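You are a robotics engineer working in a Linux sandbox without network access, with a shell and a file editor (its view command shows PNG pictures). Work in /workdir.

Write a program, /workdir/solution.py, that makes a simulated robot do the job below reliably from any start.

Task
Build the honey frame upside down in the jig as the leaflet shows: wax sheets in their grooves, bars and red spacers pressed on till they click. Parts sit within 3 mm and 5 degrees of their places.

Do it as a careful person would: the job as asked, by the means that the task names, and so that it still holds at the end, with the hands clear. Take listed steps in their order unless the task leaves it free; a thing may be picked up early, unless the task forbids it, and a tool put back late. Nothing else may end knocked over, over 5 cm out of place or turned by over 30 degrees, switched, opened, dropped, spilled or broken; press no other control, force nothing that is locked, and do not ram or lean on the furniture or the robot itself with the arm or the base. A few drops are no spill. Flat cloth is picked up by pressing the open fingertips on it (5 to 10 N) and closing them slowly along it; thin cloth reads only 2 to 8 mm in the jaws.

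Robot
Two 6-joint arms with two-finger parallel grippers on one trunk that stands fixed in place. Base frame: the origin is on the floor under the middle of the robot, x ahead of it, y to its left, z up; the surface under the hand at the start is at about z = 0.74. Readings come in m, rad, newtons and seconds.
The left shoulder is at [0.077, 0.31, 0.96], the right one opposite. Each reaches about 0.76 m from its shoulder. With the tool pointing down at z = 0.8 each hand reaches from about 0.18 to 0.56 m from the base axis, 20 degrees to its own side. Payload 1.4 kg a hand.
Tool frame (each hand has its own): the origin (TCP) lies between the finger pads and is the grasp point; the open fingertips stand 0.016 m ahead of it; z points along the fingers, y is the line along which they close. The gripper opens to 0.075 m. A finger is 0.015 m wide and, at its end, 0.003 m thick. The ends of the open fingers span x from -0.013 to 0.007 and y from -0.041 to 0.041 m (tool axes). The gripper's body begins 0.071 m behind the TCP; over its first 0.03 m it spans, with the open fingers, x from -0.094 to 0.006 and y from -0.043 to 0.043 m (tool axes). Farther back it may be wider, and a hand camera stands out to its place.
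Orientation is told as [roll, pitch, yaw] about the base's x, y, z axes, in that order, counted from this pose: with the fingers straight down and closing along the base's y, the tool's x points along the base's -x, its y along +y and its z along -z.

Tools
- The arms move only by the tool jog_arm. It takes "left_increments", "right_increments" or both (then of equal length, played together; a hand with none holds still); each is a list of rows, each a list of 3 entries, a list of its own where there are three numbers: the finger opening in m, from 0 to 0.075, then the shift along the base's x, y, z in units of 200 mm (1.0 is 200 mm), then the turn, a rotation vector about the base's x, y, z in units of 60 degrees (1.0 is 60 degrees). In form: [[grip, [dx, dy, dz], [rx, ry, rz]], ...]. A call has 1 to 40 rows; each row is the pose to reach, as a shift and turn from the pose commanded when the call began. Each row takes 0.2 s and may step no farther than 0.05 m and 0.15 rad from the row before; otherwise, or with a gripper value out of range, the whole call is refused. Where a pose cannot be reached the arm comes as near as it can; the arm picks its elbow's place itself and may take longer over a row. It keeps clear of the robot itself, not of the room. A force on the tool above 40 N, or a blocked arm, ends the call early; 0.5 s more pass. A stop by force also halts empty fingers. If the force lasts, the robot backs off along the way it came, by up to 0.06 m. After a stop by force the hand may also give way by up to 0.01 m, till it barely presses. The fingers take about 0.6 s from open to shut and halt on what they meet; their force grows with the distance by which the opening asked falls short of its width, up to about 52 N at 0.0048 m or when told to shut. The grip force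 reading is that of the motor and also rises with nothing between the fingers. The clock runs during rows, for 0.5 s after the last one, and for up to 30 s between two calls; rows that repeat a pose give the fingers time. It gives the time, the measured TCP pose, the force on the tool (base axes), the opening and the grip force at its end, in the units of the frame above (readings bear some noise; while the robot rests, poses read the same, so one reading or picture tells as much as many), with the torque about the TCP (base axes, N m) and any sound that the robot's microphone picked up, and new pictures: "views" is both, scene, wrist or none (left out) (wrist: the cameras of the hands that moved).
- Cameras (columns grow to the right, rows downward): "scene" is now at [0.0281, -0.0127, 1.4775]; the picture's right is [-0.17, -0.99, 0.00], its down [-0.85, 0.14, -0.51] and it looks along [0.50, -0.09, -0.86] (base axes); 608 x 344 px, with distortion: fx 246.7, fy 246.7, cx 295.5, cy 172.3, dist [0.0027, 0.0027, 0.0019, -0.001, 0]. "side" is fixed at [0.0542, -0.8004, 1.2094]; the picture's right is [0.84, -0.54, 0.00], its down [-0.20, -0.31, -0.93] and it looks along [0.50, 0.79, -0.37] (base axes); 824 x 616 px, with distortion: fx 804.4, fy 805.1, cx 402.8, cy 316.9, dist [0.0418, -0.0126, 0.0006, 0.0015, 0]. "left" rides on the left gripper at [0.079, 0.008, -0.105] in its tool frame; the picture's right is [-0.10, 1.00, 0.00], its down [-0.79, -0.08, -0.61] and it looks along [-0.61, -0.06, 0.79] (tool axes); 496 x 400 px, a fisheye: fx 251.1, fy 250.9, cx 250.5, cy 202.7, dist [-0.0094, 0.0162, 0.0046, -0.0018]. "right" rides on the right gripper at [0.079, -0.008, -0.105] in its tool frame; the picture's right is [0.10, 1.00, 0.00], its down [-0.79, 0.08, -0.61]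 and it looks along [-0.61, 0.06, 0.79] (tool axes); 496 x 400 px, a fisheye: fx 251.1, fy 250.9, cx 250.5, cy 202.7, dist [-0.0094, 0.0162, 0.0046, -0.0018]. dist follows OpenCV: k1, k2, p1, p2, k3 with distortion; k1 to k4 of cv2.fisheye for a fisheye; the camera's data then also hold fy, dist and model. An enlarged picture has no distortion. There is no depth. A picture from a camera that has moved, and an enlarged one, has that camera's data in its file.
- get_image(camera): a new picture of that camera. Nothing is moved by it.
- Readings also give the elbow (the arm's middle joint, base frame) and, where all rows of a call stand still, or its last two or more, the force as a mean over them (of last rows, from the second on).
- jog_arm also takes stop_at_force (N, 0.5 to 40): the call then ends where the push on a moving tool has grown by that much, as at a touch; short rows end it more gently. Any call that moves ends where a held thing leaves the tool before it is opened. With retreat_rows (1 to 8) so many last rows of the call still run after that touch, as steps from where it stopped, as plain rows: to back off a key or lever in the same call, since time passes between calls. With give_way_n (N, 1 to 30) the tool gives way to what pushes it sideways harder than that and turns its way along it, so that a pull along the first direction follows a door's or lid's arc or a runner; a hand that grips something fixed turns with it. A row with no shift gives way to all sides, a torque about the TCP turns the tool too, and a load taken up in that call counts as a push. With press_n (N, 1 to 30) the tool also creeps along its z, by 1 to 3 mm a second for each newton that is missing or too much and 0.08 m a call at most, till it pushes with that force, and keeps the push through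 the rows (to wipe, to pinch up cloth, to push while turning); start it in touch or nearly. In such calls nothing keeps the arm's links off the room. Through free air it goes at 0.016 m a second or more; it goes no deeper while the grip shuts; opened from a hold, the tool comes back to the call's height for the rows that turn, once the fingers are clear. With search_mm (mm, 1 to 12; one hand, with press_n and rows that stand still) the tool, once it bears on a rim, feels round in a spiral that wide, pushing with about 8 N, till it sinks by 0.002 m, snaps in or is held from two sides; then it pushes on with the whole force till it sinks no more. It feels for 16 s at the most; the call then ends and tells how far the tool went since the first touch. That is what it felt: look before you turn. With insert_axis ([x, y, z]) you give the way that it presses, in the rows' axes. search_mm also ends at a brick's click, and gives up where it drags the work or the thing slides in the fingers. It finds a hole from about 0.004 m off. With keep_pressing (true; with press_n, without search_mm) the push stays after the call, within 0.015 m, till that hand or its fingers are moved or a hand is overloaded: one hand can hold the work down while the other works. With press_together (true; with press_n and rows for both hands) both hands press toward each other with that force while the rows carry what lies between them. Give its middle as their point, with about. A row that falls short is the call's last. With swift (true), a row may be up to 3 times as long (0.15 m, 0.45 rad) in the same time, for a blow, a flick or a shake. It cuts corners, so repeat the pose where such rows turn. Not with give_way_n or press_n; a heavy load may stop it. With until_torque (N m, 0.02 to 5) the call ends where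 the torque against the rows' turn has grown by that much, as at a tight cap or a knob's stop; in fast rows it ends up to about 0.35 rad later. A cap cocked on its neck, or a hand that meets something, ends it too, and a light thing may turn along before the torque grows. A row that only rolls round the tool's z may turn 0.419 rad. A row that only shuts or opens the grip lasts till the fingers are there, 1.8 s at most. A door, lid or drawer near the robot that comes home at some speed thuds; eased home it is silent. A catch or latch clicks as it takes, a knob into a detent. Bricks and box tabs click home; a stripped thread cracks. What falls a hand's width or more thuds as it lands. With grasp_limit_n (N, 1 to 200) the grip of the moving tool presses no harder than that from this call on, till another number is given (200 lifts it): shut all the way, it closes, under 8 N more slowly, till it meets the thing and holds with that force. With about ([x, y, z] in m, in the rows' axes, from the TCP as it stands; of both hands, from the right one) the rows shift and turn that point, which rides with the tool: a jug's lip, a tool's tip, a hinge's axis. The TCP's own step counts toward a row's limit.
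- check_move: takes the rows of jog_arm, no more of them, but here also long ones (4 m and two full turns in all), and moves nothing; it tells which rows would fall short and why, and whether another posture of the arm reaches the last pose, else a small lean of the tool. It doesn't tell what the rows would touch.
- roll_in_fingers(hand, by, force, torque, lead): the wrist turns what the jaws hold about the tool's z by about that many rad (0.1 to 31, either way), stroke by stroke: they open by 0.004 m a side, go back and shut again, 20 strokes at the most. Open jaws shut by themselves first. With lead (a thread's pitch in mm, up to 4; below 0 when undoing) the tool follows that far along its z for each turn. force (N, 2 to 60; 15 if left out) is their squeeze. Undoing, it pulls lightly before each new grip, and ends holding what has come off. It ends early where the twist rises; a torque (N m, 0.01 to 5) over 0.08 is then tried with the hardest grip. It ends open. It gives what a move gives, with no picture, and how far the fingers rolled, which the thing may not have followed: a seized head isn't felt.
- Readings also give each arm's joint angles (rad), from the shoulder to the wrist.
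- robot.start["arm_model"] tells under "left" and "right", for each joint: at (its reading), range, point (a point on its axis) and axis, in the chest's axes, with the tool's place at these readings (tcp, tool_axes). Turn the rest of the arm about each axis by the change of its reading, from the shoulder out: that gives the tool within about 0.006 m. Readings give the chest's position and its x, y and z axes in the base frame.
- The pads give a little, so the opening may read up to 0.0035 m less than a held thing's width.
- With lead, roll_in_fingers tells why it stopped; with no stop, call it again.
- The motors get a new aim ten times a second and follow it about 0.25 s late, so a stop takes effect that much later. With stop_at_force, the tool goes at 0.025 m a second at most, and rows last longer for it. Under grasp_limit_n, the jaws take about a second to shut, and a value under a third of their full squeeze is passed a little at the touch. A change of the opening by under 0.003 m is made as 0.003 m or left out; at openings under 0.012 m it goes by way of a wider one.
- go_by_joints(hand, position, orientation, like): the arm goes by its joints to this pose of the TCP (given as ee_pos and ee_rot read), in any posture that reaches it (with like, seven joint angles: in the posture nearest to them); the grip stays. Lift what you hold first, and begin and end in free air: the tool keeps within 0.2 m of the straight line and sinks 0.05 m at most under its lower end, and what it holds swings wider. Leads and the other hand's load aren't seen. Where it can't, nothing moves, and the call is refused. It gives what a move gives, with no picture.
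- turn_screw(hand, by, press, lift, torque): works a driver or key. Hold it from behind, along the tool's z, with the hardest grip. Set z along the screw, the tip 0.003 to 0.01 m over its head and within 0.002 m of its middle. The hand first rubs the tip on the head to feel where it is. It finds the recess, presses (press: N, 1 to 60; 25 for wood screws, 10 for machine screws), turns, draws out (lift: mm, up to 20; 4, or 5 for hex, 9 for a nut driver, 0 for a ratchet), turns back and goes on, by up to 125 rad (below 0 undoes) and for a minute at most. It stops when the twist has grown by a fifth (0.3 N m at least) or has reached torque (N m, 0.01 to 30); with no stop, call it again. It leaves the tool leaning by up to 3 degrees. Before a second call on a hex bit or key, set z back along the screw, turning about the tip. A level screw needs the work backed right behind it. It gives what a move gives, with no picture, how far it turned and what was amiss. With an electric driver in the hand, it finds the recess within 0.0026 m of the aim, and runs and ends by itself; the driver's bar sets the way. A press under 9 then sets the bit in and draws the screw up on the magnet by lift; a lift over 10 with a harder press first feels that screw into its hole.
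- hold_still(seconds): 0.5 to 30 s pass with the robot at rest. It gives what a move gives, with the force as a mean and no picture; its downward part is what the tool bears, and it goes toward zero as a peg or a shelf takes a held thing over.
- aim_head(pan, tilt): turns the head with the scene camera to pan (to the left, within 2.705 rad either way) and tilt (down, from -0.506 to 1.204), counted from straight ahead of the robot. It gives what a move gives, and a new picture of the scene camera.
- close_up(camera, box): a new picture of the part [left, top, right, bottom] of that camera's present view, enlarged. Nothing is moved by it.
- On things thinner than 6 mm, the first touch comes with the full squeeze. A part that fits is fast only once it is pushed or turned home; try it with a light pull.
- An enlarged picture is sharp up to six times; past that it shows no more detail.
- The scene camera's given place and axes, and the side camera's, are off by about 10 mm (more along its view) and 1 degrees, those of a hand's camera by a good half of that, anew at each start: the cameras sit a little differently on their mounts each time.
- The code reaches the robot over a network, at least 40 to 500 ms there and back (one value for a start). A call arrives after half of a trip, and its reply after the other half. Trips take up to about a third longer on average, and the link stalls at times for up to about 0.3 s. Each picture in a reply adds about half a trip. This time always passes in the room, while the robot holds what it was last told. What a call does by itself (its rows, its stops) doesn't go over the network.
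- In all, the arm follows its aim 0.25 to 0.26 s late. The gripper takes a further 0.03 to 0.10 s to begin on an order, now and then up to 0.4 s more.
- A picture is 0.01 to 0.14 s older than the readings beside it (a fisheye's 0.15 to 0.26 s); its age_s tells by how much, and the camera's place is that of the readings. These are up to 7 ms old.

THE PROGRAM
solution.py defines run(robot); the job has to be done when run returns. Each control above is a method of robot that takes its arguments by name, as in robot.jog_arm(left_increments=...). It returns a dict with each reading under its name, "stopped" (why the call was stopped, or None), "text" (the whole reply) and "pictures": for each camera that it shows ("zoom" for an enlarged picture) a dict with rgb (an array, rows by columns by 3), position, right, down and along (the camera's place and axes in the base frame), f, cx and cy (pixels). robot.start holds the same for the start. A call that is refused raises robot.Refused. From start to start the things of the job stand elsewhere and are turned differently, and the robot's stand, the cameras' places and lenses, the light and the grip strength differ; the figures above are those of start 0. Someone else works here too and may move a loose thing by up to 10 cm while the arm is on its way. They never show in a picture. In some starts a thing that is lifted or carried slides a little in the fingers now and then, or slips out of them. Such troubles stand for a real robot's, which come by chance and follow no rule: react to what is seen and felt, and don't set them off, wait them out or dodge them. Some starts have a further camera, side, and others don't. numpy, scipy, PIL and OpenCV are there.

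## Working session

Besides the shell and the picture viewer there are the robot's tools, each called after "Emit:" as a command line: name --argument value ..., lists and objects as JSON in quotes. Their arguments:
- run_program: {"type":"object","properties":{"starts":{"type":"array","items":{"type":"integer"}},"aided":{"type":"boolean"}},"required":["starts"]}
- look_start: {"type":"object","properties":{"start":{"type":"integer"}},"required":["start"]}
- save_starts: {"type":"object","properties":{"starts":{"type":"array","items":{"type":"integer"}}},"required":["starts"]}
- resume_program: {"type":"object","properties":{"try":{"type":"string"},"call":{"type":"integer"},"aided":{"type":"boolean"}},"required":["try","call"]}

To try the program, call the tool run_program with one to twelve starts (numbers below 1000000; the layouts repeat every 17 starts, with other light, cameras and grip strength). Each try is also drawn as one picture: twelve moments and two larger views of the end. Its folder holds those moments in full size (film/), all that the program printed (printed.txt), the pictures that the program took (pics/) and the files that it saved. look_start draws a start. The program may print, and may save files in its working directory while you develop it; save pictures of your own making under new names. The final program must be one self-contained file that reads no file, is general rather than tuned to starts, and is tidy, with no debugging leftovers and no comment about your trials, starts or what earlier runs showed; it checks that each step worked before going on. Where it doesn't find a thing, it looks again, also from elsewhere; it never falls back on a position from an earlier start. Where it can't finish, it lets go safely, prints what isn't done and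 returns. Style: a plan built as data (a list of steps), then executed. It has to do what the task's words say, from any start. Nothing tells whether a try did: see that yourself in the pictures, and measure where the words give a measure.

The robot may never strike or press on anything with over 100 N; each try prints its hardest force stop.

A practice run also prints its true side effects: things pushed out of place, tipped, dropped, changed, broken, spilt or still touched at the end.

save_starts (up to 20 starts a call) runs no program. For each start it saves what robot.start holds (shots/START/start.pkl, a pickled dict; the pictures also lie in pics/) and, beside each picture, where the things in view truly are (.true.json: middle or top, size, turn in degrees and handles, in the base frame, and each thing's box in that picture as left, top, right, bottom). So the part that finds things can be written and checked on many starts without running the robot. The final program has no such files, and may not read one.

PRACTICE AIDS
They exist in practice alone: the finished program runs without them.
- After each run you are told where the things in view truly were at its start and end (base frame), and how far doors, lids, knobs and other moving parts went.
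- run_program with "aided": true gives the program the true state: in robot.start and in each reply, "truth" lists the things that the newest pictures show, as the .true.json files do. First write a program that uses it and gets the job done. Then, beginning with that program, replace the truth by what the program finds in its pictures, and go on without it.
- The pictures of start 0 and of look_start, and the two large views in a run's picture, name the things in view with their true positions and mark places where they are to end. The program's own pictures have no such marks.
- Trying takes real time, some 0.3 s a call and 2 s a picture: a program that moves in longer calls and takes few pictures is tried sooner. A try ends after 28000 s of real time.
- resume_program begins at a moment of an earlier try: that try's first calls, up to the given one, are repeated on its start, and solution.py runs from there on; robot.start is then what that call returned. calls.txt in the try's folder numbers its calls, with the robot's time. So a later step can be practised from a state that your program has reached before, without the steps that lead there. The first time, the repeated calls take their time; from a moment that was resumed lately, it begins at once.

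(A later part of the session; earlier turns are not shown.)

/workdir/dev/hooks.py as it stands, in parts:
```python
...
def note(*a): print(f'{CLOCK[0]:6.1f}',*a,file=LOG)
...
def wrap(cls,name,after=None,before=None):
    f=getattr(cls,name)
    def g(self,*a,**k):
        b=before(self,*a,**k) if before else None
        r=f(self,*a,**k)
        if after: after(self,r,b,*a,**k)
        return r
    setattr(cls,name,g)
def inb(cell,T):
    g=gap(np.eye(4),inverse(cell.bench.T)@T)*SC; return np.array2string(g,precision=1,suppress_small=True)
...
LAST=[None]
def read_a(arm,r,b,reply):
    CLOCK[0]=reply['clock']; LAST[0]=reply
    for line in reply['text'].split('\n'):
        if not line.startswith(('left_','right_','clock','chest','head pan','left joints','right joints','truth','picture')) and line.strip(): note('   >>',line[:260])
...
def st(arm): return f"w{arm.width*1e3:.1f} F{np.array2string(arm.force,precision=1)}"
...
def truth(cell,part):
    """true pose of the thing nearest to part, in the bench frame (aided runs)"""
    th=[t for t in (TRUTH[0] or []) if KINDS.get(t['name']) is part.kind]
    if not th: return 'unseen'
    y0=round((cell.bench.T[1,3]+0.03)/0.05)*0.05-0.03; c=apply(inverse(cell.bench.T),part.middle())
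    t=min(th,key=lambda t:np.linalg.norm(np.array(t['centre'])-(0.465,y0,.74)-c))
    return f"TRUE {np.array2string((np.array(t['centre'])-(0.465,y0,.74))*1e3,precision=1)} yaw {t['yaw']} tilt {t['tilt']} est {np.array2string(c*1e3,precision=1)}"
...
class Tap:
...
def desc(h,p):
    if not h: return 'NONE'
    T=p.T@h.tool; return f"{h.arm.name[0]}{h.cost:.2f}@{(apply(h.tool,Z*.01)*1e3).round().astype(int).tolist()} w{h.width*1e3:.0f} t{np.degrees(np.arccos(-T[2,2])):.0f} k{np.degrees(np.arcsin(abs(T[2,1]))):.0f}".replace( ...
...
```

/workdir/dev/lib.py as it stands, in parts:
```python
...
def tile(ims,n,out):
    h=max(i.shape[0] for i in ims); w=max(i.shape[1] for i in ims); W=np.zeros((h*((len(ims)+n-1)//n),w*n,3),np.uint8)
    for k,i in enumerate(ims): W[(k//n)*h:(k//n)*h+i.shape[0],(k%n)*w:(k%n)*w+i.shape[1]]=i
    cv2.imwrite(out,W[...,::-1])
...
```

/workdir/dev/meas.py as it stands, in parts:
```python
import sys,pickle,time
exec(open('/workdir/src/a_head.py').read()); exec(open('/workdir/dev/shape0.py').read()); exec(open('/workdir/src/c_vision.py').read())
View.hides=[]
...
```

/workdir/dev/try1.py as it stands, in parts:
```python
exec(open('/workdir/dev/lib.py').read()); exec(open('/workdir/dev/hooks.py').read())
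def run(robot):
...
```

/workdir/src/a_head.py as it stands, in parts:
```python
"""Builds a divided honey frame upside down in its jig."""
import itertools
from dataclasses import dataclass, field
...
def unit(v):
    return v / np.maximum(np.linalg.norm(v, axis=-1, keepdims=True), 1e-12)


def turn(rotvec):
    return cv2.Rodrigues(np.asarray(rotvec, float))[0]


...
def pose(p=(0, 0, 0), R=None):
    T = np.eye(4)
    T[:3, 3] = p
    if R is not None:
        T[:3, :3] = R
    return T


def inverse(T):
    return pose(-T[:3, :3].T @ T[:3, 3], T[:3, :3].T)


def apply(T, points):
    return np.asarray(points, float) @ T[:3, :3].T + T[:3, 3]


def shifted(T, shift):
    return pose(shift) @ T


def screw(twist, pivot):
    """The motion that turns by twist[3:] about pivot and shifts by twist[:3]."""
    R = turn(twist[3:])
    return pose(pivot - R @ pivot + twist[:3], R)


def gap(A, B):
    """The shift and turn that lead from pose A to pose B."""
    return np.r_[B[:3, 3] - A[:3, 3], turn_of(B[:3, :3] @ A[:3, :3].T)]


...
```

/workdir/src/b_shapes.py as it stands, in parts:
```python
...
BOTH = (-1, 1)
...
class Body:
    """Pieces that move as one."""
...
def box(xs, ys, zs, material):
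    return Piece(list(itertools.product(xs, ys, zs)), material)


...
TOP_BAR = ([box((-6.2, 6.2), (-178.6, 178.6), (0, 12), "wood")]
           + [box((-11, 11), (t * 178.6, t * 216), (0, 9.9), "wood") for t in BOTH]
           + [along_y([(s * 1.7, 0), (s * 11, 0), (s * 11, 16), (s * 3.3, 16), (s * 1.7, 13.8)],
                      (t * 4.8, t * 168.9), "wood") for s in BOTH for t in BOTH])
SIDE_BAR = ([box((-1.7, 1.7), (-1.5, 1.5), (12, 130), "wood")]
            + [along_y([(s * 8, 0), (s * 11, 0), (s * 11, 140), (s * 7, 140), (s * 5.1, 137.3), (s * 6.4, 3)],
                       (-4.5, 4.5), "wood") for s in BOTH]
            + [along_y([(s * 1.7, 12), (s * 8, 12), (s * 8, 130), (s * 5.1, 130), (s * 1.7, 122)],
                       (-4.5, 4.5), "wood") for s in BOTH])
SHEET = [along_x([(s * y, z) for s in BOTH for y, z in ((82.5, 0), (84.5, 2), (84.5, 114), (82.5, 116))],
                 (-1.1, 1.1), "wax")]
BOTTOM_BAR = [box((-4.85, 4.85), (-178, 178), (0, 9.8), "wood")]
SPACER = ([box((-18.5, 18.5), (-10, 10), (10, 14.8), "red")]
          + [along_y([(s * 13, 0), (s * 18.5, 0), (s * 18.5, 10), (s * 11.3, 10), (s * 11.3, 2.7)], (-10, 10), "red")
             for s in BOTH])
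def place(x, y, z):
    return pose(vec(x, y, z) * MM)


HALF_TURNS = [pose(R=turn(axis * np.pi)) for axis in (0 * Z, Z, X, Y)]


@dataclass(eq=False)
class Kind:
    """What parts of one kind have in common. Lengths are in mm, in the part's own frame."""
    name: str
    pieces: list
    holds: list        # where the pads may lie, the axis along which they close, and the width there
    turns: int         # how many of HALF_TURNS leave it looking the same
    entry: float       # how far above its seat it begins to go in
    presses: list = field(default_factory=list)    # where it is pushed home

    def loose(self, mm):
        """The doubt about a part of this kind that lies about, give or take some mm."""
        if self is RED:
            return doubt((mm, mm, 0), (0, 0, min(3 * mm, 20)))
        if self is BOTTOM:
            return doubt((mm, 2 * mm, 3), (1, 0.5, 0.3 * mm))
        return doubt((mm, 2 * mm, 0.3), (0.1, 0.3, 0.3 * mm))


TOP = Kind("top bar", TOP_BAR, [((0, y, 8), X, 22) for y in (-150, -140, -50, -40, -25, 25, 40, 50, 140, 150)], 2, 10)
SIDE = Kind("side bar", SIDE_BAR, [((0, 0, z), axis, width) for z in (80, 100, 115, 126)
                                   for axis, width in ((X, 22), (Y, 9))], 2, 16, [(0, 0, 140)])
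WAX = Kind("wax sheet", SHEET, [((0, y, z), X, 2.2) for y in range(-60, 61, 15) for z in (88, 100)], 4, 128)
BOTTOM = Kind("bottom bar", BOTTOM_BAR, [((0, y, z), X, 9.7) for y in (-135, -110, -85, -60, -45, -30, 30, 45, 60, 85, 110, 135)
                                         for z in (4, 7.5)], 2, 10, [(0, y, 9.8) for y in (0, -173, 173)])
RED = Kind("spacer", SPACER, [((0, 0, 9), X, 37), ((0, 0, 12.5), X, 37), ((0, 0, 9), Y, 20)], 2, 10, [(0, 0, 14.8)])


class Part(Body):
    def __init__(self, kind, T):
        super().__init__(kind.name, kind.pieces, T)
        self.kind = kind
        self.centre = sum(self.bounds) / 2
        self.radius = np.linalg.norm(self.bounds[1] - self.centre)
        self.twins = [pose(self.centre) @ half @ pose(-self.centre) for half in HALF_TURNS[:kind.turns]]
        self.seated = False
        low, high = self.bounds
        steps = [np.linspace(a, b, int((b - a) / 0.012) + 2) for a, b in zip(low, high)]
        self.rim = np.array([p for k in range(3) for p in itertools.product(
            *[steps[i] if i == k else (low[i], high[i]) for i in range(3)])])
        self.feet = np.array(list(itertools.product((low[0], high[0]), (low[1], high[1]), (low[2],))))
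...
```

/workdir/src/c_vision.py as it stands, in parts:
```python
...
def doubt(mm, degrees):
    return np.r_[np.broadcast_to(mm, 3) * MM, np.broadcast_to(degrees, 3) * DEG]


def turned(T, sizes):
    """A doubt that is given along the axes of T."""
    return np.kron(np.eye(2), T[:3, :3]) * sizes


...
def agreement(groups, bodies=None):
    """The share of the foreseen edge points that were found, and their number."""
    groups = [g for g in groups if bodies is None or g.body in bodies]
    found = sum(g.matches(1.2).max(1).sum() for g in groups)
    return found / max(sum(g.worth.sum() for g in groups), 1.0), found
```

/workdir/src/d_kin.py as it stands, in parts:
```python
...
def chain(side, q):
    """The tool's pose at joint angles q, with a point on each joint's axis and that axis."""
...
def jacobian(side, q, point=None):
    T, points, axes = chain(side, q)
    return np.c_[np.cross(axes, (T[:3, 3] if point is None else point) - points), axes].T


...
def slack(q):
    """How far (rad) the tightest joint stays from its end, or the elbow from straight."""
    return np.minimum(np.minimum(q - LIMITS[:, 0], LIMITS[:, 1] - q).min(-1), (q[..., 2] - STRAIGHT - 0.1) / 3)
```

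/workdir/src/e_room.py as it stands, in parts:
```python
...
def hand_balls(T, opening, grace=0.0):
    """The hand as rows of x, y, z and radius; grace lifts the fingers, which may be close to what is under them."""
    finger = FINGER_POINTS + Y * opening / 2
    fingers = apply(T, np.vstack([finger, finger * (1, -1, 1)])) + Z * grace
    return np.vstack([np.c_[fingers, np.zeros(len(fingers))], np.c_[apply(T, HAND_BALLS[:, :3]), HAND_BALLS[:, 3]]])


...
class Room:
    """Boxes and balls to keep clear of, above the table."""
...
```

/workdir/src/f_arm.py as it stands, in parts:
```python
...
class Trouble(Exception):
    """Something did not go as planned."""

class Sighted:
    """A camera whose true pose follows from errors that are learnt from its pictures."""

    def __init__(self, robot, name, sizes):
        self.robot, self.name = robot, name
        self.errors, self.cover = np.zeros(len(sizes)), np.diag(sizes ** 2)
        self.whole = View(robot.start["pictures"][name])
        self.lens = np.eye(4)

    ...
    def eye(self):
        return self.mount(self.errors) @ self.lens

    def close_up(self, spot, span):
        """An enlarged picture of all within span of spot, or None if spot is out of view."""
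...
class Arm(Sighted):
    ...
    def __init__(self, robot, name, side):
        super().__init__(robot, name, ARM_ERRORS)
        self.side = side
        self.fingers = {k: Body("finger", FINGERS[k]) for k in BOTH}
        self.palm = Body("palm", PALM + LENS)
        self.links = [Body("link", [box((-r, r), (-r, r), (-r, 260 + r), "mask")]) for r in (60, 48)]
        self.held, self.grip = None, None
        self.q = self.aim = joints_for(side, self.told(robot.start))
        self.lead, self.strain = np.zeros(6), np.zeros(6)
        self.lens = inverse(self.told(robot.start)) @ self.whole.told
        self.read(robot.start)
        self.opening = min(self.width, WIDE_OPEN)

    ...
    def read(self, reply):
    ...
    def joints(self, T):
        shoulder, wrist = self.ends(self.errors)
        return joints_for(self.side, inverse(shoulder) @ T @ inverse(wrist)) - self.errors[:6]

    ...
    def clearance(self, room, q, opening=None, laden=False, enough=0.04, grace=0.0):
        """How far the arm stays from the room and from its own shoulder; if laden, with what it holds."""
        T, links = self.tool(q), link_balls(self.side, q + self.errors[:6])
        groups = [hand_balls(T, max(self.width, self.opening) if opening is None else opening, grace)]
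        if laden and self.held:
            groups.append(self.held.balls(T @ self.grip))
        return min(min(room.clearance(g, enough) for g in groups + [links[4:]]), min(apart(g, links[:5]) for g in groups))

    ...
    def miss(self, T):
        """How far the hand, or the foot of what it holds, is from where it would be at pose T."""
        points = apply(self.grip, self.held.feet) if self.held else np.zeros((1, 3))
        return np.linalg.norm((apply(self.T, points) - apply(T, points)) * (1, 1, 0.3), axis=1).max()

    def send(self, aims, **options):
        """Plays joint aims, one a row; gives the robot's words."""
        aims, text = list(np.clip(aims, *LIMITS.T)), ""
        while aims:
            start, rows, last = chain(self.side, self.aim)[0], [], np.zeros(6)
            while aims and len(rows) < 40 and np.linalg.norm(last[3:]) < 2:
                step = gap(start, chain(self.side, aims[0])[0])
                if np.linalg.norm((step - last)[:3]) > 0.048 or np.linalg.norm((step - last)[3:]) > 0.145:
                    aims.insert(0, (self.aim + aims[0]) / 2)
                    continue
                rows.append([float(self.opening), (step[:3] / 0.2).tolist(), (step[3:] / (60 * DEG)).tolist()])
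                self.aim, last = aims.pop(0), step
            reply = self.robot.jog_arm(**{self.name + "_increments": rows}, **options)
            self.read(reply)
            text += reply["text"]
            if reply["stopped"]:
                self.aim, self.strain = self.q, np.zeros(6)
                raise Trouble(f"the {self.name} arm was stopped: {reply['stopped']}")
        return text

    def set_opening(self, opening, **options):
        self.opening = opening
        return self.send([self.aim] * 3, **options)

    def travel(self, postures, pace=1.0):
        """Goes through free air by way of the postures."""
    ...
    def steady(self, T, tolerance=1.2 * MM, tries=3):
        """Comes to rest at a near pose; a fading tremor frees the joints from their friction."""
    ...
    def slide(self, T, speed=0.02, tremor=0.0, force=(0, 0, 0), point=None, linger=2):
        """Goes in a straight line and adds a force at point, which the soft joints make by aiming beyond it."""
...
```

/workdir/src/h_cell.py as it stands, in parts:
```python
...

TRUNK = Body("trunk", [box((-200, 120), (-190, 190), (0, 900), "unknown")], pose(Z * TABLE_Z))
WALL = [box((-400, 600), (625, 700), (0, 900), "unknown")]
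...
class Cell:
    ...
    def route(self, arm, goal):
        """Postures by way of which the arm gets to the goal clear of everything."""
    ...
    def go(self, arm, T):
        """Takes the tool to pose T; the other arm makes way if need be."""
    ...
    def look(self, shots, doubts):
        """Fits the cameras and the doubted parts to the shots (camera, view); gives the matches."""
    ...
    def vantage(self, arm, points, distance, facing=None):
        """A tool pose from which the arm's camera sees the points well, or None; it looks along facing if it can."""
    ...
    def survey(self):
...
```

View /workdir/runs/018_start3/scene.png

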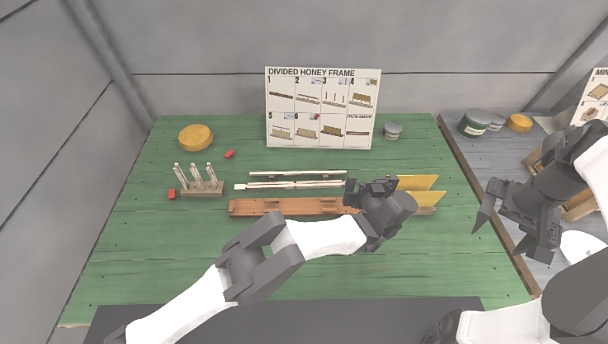

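```bash
cd /workdir; python - <<'E'
s=open('src/h_cell.py').read()
s=s.replace("box((-200, 120), (-190, 190), (0, 900)","box((-200, 60), (-190, 190), (0, 900)")
open('src/h_cell.py','w').write(s)

s=open('src/b_shapes.py').read()
i=s.index("HALF_TURNS =")
s=s[:i]+'''@dataclass(eq=False)
class Kind:
    """What parts of one kind have in common. Lengths are in mm, in the part's own frame."""
    name: str
    pieces: list
    holds: list        # where the pads may lie, the axis along which they close, and the width there
    entry: float       # how far above its seat it begins to go in
    play: float        # how well it has to be lined up for that
    presses: list = field(default_factory=list)    # where it is pushed home

    def loose(self, mm):
        """The doubt about a part of this kind that lies about, give or take some mm."""
        if self is RED:
            return doubt((mm, mm, 0), (0, 0, min(3 * mm, 20)))
        if self is BOTTOM:
            return doubt((mm, 2 * mm, 3), (1, 0.5, 0.3 * mm))
        return doubt((mm, 2 * mm, 0.3), (0.1, 0.3, 0.3 * mm))


def both_ways(*values):
    return [sign * value for value in values for sign in BOTH]


TOP = Kind("top bar", TOP_BAR, [((0, y, 8), X, 22) for y in both_ways(25, 40, 50, 140, 150)], 10, 1.8)
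SIDE = Kind("side bar", SIDE_BAR, [((0, 0, z), axis, width) for z in (80, 100, 115, 126)
                                   for axis, width in ((X, 22), (Y, 9))], 16, 1.2, [(0, 0, 0)])
WAX = Kind("wax sheet", SHEET, [((0, y, z), X, 2.2) for y in range(-60, 61, 15) for z in (88, 100)], 128, 1.8)
BOTTOM = Kind("bottom bar", BOTTOM_BAR, [((0, y, z), X, 9.7) for y in both_ways(20, 40, 60, 85, 110, 135, 154)
                                         for z in (4, 7.5)], 10, 1.3, [(0, y, 0) for y in (0, -173, 173)])
RED = Kind("spacer", SPACER, [((0, 0, 9), X, 37), ((0, 0, 12.5), X, 37), ((0, 0, 9), Y, 20)], 10, 1.2, [(0, 0, 10)])
TWINS = [np.eye(4), pose(R=turn(Z * np.pi))]    # every part looks the same after half a turn


class Part(Body):
    def __init__(self, kind, T):
        super().__init__(kind.name, kind.pieces, T)
        self.kind = kind
        self.centre = sum(self.bounds) / 2
        self.radius = np.linalg.norm(self.bounds[1] - self.centre)
        self.seated = False
        low, high = self.bounds
        steps = [np.linspace(a, b, int((b - a) / 0.012) + 2) for a, b in zip(low, high)]
        self.rim = np.array([p for k in range(3) for p in itertools.product(
            *[steps[i] if i == k else (low[i], high[i]) for i in range(3)])])
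        self.feet = np.array(list(itertools.product((low[0], high[0]), (low[1], high[1]), (low[2],))))

    def balls(self, T):
        return np.c_[apply(T, self.rim), np.zeros(len(self.rim))]

    def middle(self):
        return apply(self.T, self.centre)

    def nearest_twin(self, T):
        """Of the poses that look like T, the one turned most like the part is now."""
        return max((T @ twin for twin in TWINS), key=lambda U: np.trace(U[:3, :3].T @ self.T[:3, :3]))

    def off(self, T):
        """How far its middle is from where it would be at pose T, and by what angle it is turned from there."""
        T = self.nearest_twin(T)
        return np.linalg.norm(self.middle() - apply(T, self.centre)), np.linalg.norm(gap(self.T, T)[3:])


RACKED = ([(SIDE, place(75, y, 6)) for y in (285, 335, 385)] + [(WAX, place(x, -355, 6)) for x in (-15, 45)])
'''
open('src/b_shapes.py','w').write(s)

s=open('src/f_arm.py').read()
s=s.replace('''        """Plays joint aims, one a row; gives the robot's words."""
        aims, text = list(np.clip(aims, *LIMITS.T)), ""
''','''        """Plays joint aims, one a row."""
        aims = list(np.clip(aims, *LIMITS.T))
''').replace('''            text += reply["text"]
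''','''            self.snaps += sum(line.count("snap") + line.count("click") for line in reply["text"].splitlines()
                              if line.startswith("heard"))
''').replace('''        return text

''','''
''').replace("return self.send(","self.send(").replace("self.held, self.grip = None, None","self.held, self.grip, self.snaps = None, None, 0")
open('src/f_arm.py','w').write(s)
E
cat > src/i_hold.py <<'E'


# ---------------------------------------------------------------- choosing how to hold a part

@dataclass(eq=False)
class Berth:
    """A pose in which a part lies or is to lie, and how high it has to be lifted to be free there."""
    T: np.ndarray
    entry: float
    final: bool = False


@dataclass(eq=False)
class Hold:
    arm: Arm
    tool: np.ndarray     # the tool's pose in the part's frame
    width: float
    cost: float


PAD = 0.01    # how far ahead of the tool's origin a part is gripped


def holds_on(part, T, skewed=True):
    """Tool poses in the frame of a part that lies at T, with the width between the pads and a price for each."""
    up, poses, widths, prices = T[2, :3], [], [], []
    skews = [0] + both_ways(7, 13, 18, 22, 26) * (skewed and part.kind in (TOP, BOTTOM))
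    angles = np.array(list(itertools.product(skews, range(-95, 96, 5)))) * DEG
    leans = Rotation.from_euler("XY", angles).as_matrix()
    for (point, axis, width), sign in itertools.product(part.kind.holds, BOTH):
        if abs(axis @ up) > 0.5:
            continue
        point, close = vec(*point) * MM, sign * axis
        down = unit(close * (close @ up) - up)
        tools = np.tile(pose(point), (len(leans), 1, 1))
        tools[:, :3, :3] = np.c_[np.cross(close, down), close, down] @ leans
        tools = tools @ pose(-Z * PAD)
        tips = np.array([(x, y * (width / 2 + 2), 16, 1000) for x in (-4.1, 7) for y in BOTH]) * MM
        lowest = ((T @ tools)[:, 2] @ tips.T).min(1)
        tools[:, :3, 3] += np.maximum(TABLE_Z + 1.5 * MM - lowest, 0)[:, None] * up
        poses.append(tools)
        widths.append(np.full(len(leans), width * MM))
        prices.append(1.5 * np.abs(angles[:, 0]) + 0.1 * angles[:, 1] ** 2)
    return np.vstack(poses), np.concatenate(widths), np.concatenate(prices)


def tightness(arm, T, rise):
    """The price of tool poses for being near the joints' ends, there and that much higher."""
    least = np.minimum(slack(arm.joints(T)), slack(arm.joints(shifted(T, Z * (rise + 0.008)))))
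    return np.where(least < 0.03, np.inf, 12 * np.maximum(0.2 - least, 0) ** 2 + 4 * np.maximum(0.08 - least, 0))


def crowding(arm, room, T, opening):
    """The price of a tool pose for being near things."""
    free = arm.clearance(room, arm.joints(T), opening, enough=0.02, grace=8 * MM)
    return np.inf if free < 4 * MM else 60 * max(0.009 - free, 0)


def leverage(arm, T, point):
    """The price of the lever that an upright force at point has on the soft wrist joints."""
    return 1.5 * np.linalg.norm(jacobian(arm.side, arm.joints(T), point)[2, 3:])


def letting_go(arm, room, part, tool, width, berth):
    """The price of the best way to bring a part so held into a berth, and the pose in which it is then let go."""
    best = np.inf, None
    for twin in TWINS:
        end = berth.T @ twin
        price = tightness(arm, end @ tool, berth.entry)
        price += leverage(arm, end @ tool, end[:3, 3]) * bool(berth.final and part.kind.presses)
        for short in np.arange(0, 0.071 if part.kind is WAX else 0.001, 0.01):
            if price + 8 * short < best[0]:
                cost = price + 8 * short + crowding(arm, room, shifted(end @ tool, Z * short), width + 0.012)
                best = min(best, (cost, shifted(end, Z * short)), key=lambda option: option[0])
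    return best


def cheapest(cell, part, T, holds, bounds, sequel, limit=np.inf):
    """The hold on a part at T that costs least with what follows; bounds(arm) gives costs that cannot be beaten."""
    tools, widths, prices = holds
    itself, best = Room([Body("part", part.pieces)]), None
    for arm in cell.arms:
        room, (first, least) = cell.room(arm, without=[part], alone=True), bounds(arm)
        for k in np.argsort(prices + first + least)[:800]:
            if prices[k] + first[k] + least[k] >= limit:
                break
            if itself.clearance(np.c_[apply(tools[k], HAND_BALLS[:, :3]), HAND_BALLS[:, 3]], floor=-np.inf) < 0.012:
                continue
            cost = prices[k] + first[k] + crowding(arm, room, T @ tools[k], widths[k] + 0.022)
            cost += sequel(arm, room, tools[k], widths[k]) if cost + least[k] < limit else np.inf
            if cost < limit:
                best, limit = Hold(arm, tools[k], widths[k], cost), cost
    return best


def hold_to_carry(cell, part, source, berth, limit=np.inf):
    """The best hold by which one arm takes the part from one berth to the other, or None."""
    tools, _, _ = holds = holds_on(part, source.T)
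    lopsided = 2 * np.linalg.norm(np.cross((tools @ (0, 0, PAD, 1))[:, :3] - part.centre, source.T[2, :3]), axis=1)
    return cheapest(cell, part, source.T, holds,
                    lambda arm: (lopsided + tightness(arm, source.T @ tools, source.entry),
                                 np.min([tightness(arm, berth.T @ twin @ tools, berth.entry) for twin in TWINS], axis=0)),
                    lambda arm, room, tool, width: letting_go(arm, room, part, tool, width, berth)[0], limit)


def hold_to_press(cell, part, point):
    """The best hold by which to push a point of the part down, or None."""
    tools, _, _ = holds = holds_on(part, part.T, skewed=False)
    aside = 12 * np.linalg.norm(((tools @ (0, 0, PAD, 1))[:, :3] - point)[:, :2], axis=1)
    return cheapest(cell, part, part.T, holds,
                    lambda arm: (aside + tightness(arm, part.T @ tools, 0.02), np.zeros(len(tools))),
                    lambda arm, room, tool, width: leverage(arm, part.T @ tool, apply(part.T, point)))
E
cat > src/j_work.py <<'E'


# ---------------------------------------------------------------- handling parts

class Moved(Trouble):
    """A part is not where it was thought to be."""


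class Hands(Cell):
    """Takes parts up, sets them down and presses them home."""

    def watch(self, part, cameras, basis):
        """Looks at a part and fits its pose; gives the share of its edges that were found."""
        span = max(0.07, 1.3 * part.radius)
        groups = self.look([(camera, camera.close_up(part.middle(), span)) for camera in cameras], {part: basis})
        share, count = agreement(groups, [part])
        return share * (count > 6)

    def observers(self, arm, points, facing):
        """Brings the other hand's camera to bear on the points; gives all the cameras that are of use."""
        other = self.other(arm)
        T = self.vantage(other, points, 0.13, facing)
        way = None if T is None else self.route(other, other.joints(T))
        if way is None:
            return [arm, self.head]
        other.travel(way)
        return [other, arm, self.head]

    def way_out(self, arm, part, T):
        """The best straight shift that takes the open hand from pose T clear of the part."""
        itself, room, best = Room([part]), self.room(arm, without=[part], alone=True), (-np.inf, None)
        for way in (Z, unit(Z - T[:3, 2]), -T[:3, 2], unit(Z - 0.4 * T[:3, 2]), unit(Z + 0.3 * T[:3, 2])):
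            far = 0.025
            while far < 0.12 and itself.clearance(hand_balls(shifted(T, way * far), 0.0)) < 0.012:
                far += 0.005
            qs = arm.joints(np.array([shifted(T, way * d) for d in np.linspace(0.005, far, 6)]))
            free = np.array([arm.clearance(room, q, arm.opening, enough=0.015, grace=8 * MM) for q in qs])
            merit = free.min() + free.mean() - 0.1 * far + 0.3 * min(slack(qs).min() - 0.05, 0)
            best = max(best, (merit, way * far), key=lambda option: option[0])
        return best[1]

    def grasp(self, part, hold):
        arm = hold.arm
        arm.opening = hold.width + 0.022
        back = self.way_out(arm, part, part.T @ hold.tool)
        self.go(arm, shifted(part.T @ hold.tool, back))
        for mm in (3, 1):
            if self.watch(part, [arm, self.head], part.kind.loose(mm)) < 0.25:
                raise Moved(f"the {part.name} is not where it was")
            arm.steady(shifted(part.T @ hold.tool, back), 2 * MM, 2)
        arm.slide(part.T @ hold.tool, 0.03)
        arm.steady(part.T @ hold.tool, 1.2 * MM, 2)
        arm.set_opening(0.0, grasp_limit_n=40)
        if not hold.width - 0.004 < arm.width < hold.width + 0.005:
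            raise Trouble(f"the {part.name} is not between the fingers")
        arm.held, arm.grip = part, inverse(arm.T) @ part.T

    def let_go(self, arm):
        part, arm.held = arm.held, None
        arm.set_opening(arm.width + 0.014)
        arm.slide(shifted(arm.T, self.way_out(arm, part, arm.T)), 0.03)

    def bring(self, arm, T, speed=0.008, point=(0, 0, 0), **options):
        """Slides the held part to pose T."""
        arm.slide(T @ inverse(arm.grip), speed, point=apply(T, point), **options)

    def lift(self, arm, entry):
        part = arm.held
        self.bring(arm, shifted(part.T, Z * (entry + 0.014)), 0.02)
        self.watch(part, [arm, self.head], turned(arm.T, doubt((2, 1.5, 2), 3)))

    def line_up(self, arm, target, cameras, tolerance):
        """Brings the held part to the target pose by sight."""
        for wide in (1.0, 0.3, 0.3, 0.3):
            self.watch(arm.held, cameras, turned(arm.T, doubt((2, 0.7, 2), (1, 2, 1)) * wide))
            if arm.miss(target @ inverse(arm.grip)) < tolerance:
                break
            arm.steady(target @ inverse(arm.grip), tolerance)

    def sink(self, arm, end, entry):
        """Feels the held part down towards the pose end; gives how far above that it stops."""
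        height = arm.held.T[2, 3] - end[2, 3]
        while height > 1.0 * MM:
            step = min(0.025 if 0.022 < height < entry - 0.022 else 0.006, height)
            self.bring(arm, shifted(end, Z * (height - step)), 0.008 + step / 2, tremor=0.7, force=-1.2 * Z, linger=4)
            height, before = arm.held.T[2, 3] - end[2, 3], height
            if before - height < 0.3 * step:
                break
        return height

    def put(self, arm, berth):
        """Brings the held part into a berth and keeps hold of it."""
        part = arm.held
        end = letting_go(arm, self.room(arm, alone=True), part, inverse(arm.grip), arm.width, berth)[1]
        if end is None:
            raise Trouble(f"the {part.name} cannot be put down as it is held")
        entry = berth.entry - (end - berth.T)[2, 3]
        hover = leaning = shifted(end, Z * (entry + 0.005))
        if part.kind is SIDE:
            wall = self.bench.T[:3, 1] * (1 if apply(inverse(self.bench.T), end[:3, 3])[1] < -0.05 else -1)
            leaning = screw(np.r_[0, 0, 0, np.cross(Z, wall) * 4 * DEG], hover[:3, 3] + wall * 4.5 * MM) @ hover
            hover = shifted(leaning, -wall * 3 * MM)
        self.go(arm, shifted(hover, Z * 0.012) @ inverse(arm.grip))
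        points = apply(shifted(end, Z * entry), part.feet)
        cameras = self.observers(arm, points, (end @ inverse(arm.grip))[:3, 1])
        for _ in range(4):
            self.line_up(arm, hover, cameras, part.kind.play * MM if berth.final else 2.5 * MM)
            if part.kind is SIDE:
                self.bring(arm, shifted(hover, -Z * 0.007), tremor=0.5)
                self.bring(arm, shifted(leaning, -Z * 0.009), tremor=0.7, force=0.7 * wall - Z, linger=6)
            if self.sink(arm, end, entry) < 4 * MM:
                return cameras
            self.bring(arm, hover, 0.02)
        raise Trouble(f"the {part.name} does not go in")

    def press(self, arm, point):
        """Pushes the held part down at point, harder and harder; tells whether it clicked."""
        T, before = arm.held.T, arm.snaps
        for newtons in (7, 13, 18, 23, 28):
            self.bring(arm, T, point=point, force=-Z * newtons, tremor=0.4, linger=3)
            if arm.snaps > before:
                break
        self.bring(arm, T, point=point, tremor=0.7, linger=6)
        return arm.snaps > before
E
python - <<'E'
s=open('/workdir/dev/hooks.py').read()
s=s.replace("    CLOCK[0]=reply['clock']; LAST[0]=reply\n","    CLOCK[0]=reply['clock']; LAST[0]=reply\n")
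s+='''
wrap(Hands,'bring',lambda c,r,b,arm,T,*a,**k: note('    part',inb(c,arm.held.T),k.get('force','')))
for _n in ('grasp','lift','put','press','let_go'):
    wrap(Hands,_n,(lambda n:lambda c,r,b,*a,**k: note('==',n,'done',r if n=='press' else '',truth(c,b) if b else ''))(_n),lambda c,x,*a,**k: x if isinstance(x,Part) else x.held)
'''
open('/workdir/dev/hooks.py','w').write(s)
E
cat > solution.py <<'E'
exec(open('/workdir/dev/lib.py').read()); exec(open('/workdir/dev/hooks.py').read())
def run(robot):
    c=Hands(Tap(robot)); c.survey()
    for kind,seat in [(TOP,(0,0,20)),(SIDE,(0,-173.75,20)),(SIDE,(0,0,20)),(SIDE,(0,173.75,20)),(WAX,(0,86.9,32)),(WAX,(0,-86.9,32)),(BOTTOM,(0,0,150)),(RED,(0,189.3,20))]:
        ps=[p for p in c.parts if p.kind is kind and not p.seated]; p=min(ps,key=lambda p:p.T[0,3]+p.T[1,3])
        B=Berth(c.bench.T@place(*seat),kind.entry*MM,True); src=Berth(p.T,.025 if kind in(SIDE,WAX) else .01)
        h=hold_to_carry(c,p,src,B); note('#####',kind.name,seat,desc(h,p)); arm=h.arm
        c.grasp(p,h); c.lift(arm,src.entry); cams=c.put(arm,B)
        if kind.presses: c.press(arm,apply(inverse(arm.grip),Z*PAD)*(1,1,0))
        c.let_go(arm); c.watch(p,cams,doubt(1.5,1)); p.seated=True
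        if kind is BOTTOM:
            for pt in kind.presses:
                pt=vec(*pt)*MM; h=hold_to_press(c,p,pt); note('### press',pt,desc(h,p)); c.grasp(p,h); c.press(h.arm,apply(h.tool,Z*PAD)*(1,1,0)); c.let_go(h.arm)
E
```

```text
(no output)
```

Emit:
run_program --starts '[2]' --aided true

```text
start 2: the program crashed; ended at 208 s after 102 calls; force stops 0; side effects: cf post3 is still touched; picture: runs/019_start2/film.png
truly, at the start (base frame, m): grooved top bar middle [0.555, 0.039, 0.748], turned -86.0 degrees; wax foundation sheet middle [0.451, -0.335, 0.804], turned -90.0 degrees; wax foundation sheet middle [0.509, -0.335, 0.804], turned -90.0 degrees; side bar middle [0.54, 0.405, 0.816], turned -90.0 degrees; side bar middle [0.54, 0.355, 0.816], turned -90.0 degrees; side bar middle [0.54, 0.305, 0.816], turned -90.0 degrees; thin bottom bar middle [0.605, 0.02, 0.755], turned -90.0 degrees; frame spacer middle [0.388, 0.475, 0.747], turned 145.0 degrees; frame spacer middle [0.301, 0.296, 0.747], turned -119.0 degrees
truly, at the end (base frame, m): grooved top bar middle [0.465, 0.02, 0.768], turned -90.0 degrees; wax foundation sheet middle [0.451, -0.335, 0.804], turned -90.0 degrees; wax foundation sheet middle [0.509, -0.335, 0.804], turned -90.0 degrees; side bar middle [0.54, 0.405, 0.816], turned -90.0 degrees; side bar middle [0.54, 0.355, 0.816], turned -90.0 degrees; side bar middle [0.465, -0.154, 0.83], turned -90.0 degrees; thin bottom bar middle [0.605, 0.02, 0.755], turned -90.0 degrees; frame spacer middle [0.388, 0.475, 0.747], turned 145.0 degrees; frame spacer middle [0.301, 0.296, 0.747], turned -119.0 degrees; honey frame leaflet middle [0.785, 0.03, 0.873], turned -80.0 degrees; frame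 pins tin middle [0.82, -0.38, 0.762], turned -102.0 degrees
Traceback (most recent call last):
  File "solution.py", line 9, in run
    if kind.presses: c.press(arm,apply(inverse(arm.grip),Z*PAD)*(1,1,0))
                     ~~~~~~~^^^^^^^^^^^^^^^^^^^^^^^^^^^^^^^^^^^^^^^^^^^^
  File "<string>", line 18, in g
  File "/workdir/src/j_work.py", line 120, in press
    self.bring(arm, T, point=point, force=-Z * newtons, tremor=0.4, linger=3)
    ~~~~~~~~~~^^^^^^^^^^^^^^^^^^^^^^^^^^^^^^^^^^^^^^^^^^^^^^^^^^^^^^^^^^^^^^^
  File "<string>", line 18, in g
  File "/workdir/src/j_work.py", line 65, in bring
    arm.slide(T @ inverse(arm.grip), speed, point=apply(T, point), **options)
    ~~~~~~~~~^^^^^^^^^^^^^^^^^^^^^^^^^^^^^^^^^^^^^^^^^^^^^^^^^^^^^^^^^^^^^^^^
  File "<string>", line 18, in g
  File "/workdir/src/f_arm.py", line 224, in slide
    self.send(aims + tremor * TREMOR * (-1) ** left * np.minimum(left / 3, 1))
    ~~~~~~~~~^^^^^^^^^^^^^^^^^^^^^^^^^^^^^^^^^^^^^^^^^^^^^^^^^^^^^^^^^^^^^^^^^
  File "/workdir/src/f_arm.py", line 185, in send
    raise Trouble(f"the {self.name} arm was stopped: {reply['stopped']}")
<run_path>.Trouble: the left arm was stopped: stopped in row 9 (left hand): the arm was blocked; the commanded pose is now the measured one
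```

```bash
cd /workdir; awk '$1>75' runs/019_start2/log.txt | grep -v 'steady\|slide\| v0\|jaws' | cut -c1-150
```

```text
  77.9 == grasp done  TRUE [90. 19.  8.] yaw -86.0 tilt 0 est [90.  18.6  8.7]
  80.5     part [85.4 19.9 17.1  0.4  0.5  4.6] 
  80.5 == lift done  TRUE [85. 20. 24.] yaw -85.0 tilt 1 est [85.1 20.4 24.6]
 108.0     part [-0.1  1.5 24.1  0.6  0.   0.1] [-0.  -0.  -1.2]
 110.2     part [ 1.   1.7 19.7  0.4 -0.2  0.1] [-0.  -0.  -1.2]
 110.2 == put done  TRUE [ 0. -0. 28.] yaw -90.0 tilt 0 est [ 0.9  1.6 27.7]
 113.8 == let_go done  TRUE [ 0. -0. 28.] yaw -90.0 tilt 0 est [ 0.9  1.6 27.7]
 113.8 ##### side bar (0, -173.75, 20) l0.31@[0,0,80] w9 t55 k0
 139.4 == grasp done  TRUE [ 75. 285.  76.] yaw -90.0 tilt 0 est [ 76.3 284.7  75.8]
 142.6     part [ 75.9 284.6  44.3   0.    0.1   0. ] 
 142.6 == lift done  TRUE [ 74. 285. 114.] yaw -90.0 tilt 0 est [ 74.4 285.1 114.3]
 193.4     part [  -1.4 -178.    33.4   -4.1   -0.    -0.2] 
 196.0     part [  -0.6 -171.8   30.5   -3.6    0.1   -0.1] [ 0.   0.7 -1. ]
 198.6     part [  -1.  -173.2   21.7    0.5    0.7   -0.5] [-0.  -0.  -1.2]
 200.5     part [   0.9 -174.3   21.9    0.1   -0.3    0. ] [-0.  -0.  -1.2]
 200.5 == put done  TRUE [   1. -174.   91.] yaw -90.0 tilt 0 est [   0.5 -174.4   91.9]
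 202.5     part [  -1.1 -173.7   19.8    0.4    0.1   -0.3] [-0. -0. -7.]
 204.8     part [  -3.  -171.7   17.1    1.     0.5   -0.7] [ -0.  -0. -13.]
 207.6    >> heard: snap
 207.6    >> stops so far: 1
 207.6    >> stopped in row 9 (left hand): the arm was blocked; the commanded pose is now the measured one
```

```bash
cd /workdir; python - <<'E'
s=open('src/j_work.py').read()
old=s[s.index("        for newtons in (7, 13"):s.index("        self.bring(arm, T, point=point, tremor=0.7, linger=6)")]
new='''        with contextlib.suppress(Blocked):
            for newtons in (7, 13, 17, 21, 25, 29):
                self.bring(arm, T, point=point, force=-Z * newtons, tremor=0.4, linger=3)
                if arm.snaps > before:
                    break
'''
s=s.replace(old,new); open('src/j_work.py','w').write(s)
s=open('src/f_arm.py').read()
s=s.replace('''class Sighted:''','''class Blocked(Trouble):
    """A move was ended early."""


class Sighted:''').replace('raise Trouble(f"the {self.name} arm was stopped','raise Blocked(f"the {self.name} arm was stopped')
open('src/f_arm.py','w').write(s)
s=open('src/a_head.py').read().replace("import itertools","import contextlib\nimport itertools"); open('src/a_head.py','w').write(s)
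s=open('dev/hooks.py').read()
s=s.replace("k.get('force','')))","k.get('force',''),st(arm),*(['lag',lag(arm)] if np.linalg.norm(k.get('force',0))>5 else [])))")
s+='''
def lag(a):
    g=gap(chain(a.side,a.q)[0],chain(a.side,a.aim)[0]); return f'{np.linalg.norm(g[:3]):.3f} {np.linalg.norm(g[3:]):.2f} {np.abs(a.aim-a.q).max():.2f}'
'''
open('dev/hooks.py','w').write(s)
E
```

```text
(no output)
```

Emit:
run_program --starts '[2]' --aided true

```text
start 2: the program ran to its end; ended at 1187 s after 528 calls; force stops 0; side effects: none; picture: runs/020_start2/film.png
truly, at the start (base frame, m): grooved top bar middle [0.555, 0.039, 0.748], turned -86.0 degrees; wax foundation sheet middle [0.451, -0.335, 0.804], turned -90.0 degrees; wax foundation sheet middle [0.509, -0.335, 0.804], turned -90.0 degrees; side bar middle [0.54, 0.405, 0.816], turned -90.0 degrees; side bar middle [0.54, 0.355, 0.816], turned -90.0 degrees; side bar middle [0.54, 0.305, 0.816], turned -90.0 degrees; thin bottom bar middle [0.605, 0.02, 0.755], turned -90.0 degrees; frame spacer middle [0.388, 0.475, 0.747], turned 145.0 degrees; frame spacer middle [0.301, 0.296, 0.747], turned -119.0 degrees
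truly, at the end (base frame, m): grooved top bar middle [0.465, 0.02, 0.768], turned -90.0 degrees; wax foundation sheet middle [0.465, 0.108, 0.83], turned 90.0 degrees; wax foundation sheet middle [0.506, -0.335, 0.804], turned -90.0 degrees; side bar middle [0.466, 0.194, 0.83], turned -91.0 degrees; side bar middle [0.465, 0.02, 0.83], turned 90.0 degrees; side bar middle [0.464, -0.153, 0.83], turned -91.0 degrees; thin bottom bar middle [0.465, 0.02, 0.895], turned -90.0 degrees; frame spacer middle [0.388, 0.475, 0.747], turned 145.0 degrees; frame spacer middle [0.466, 0.211, 0.768], turned 90.0 degrees; honey frame leaflet middle [0.785, 0.03, 0.873], turned -80.0 degrees; beeswax cake middle [0.8, 0.44, 0.756], turned -90.0 degrees
```

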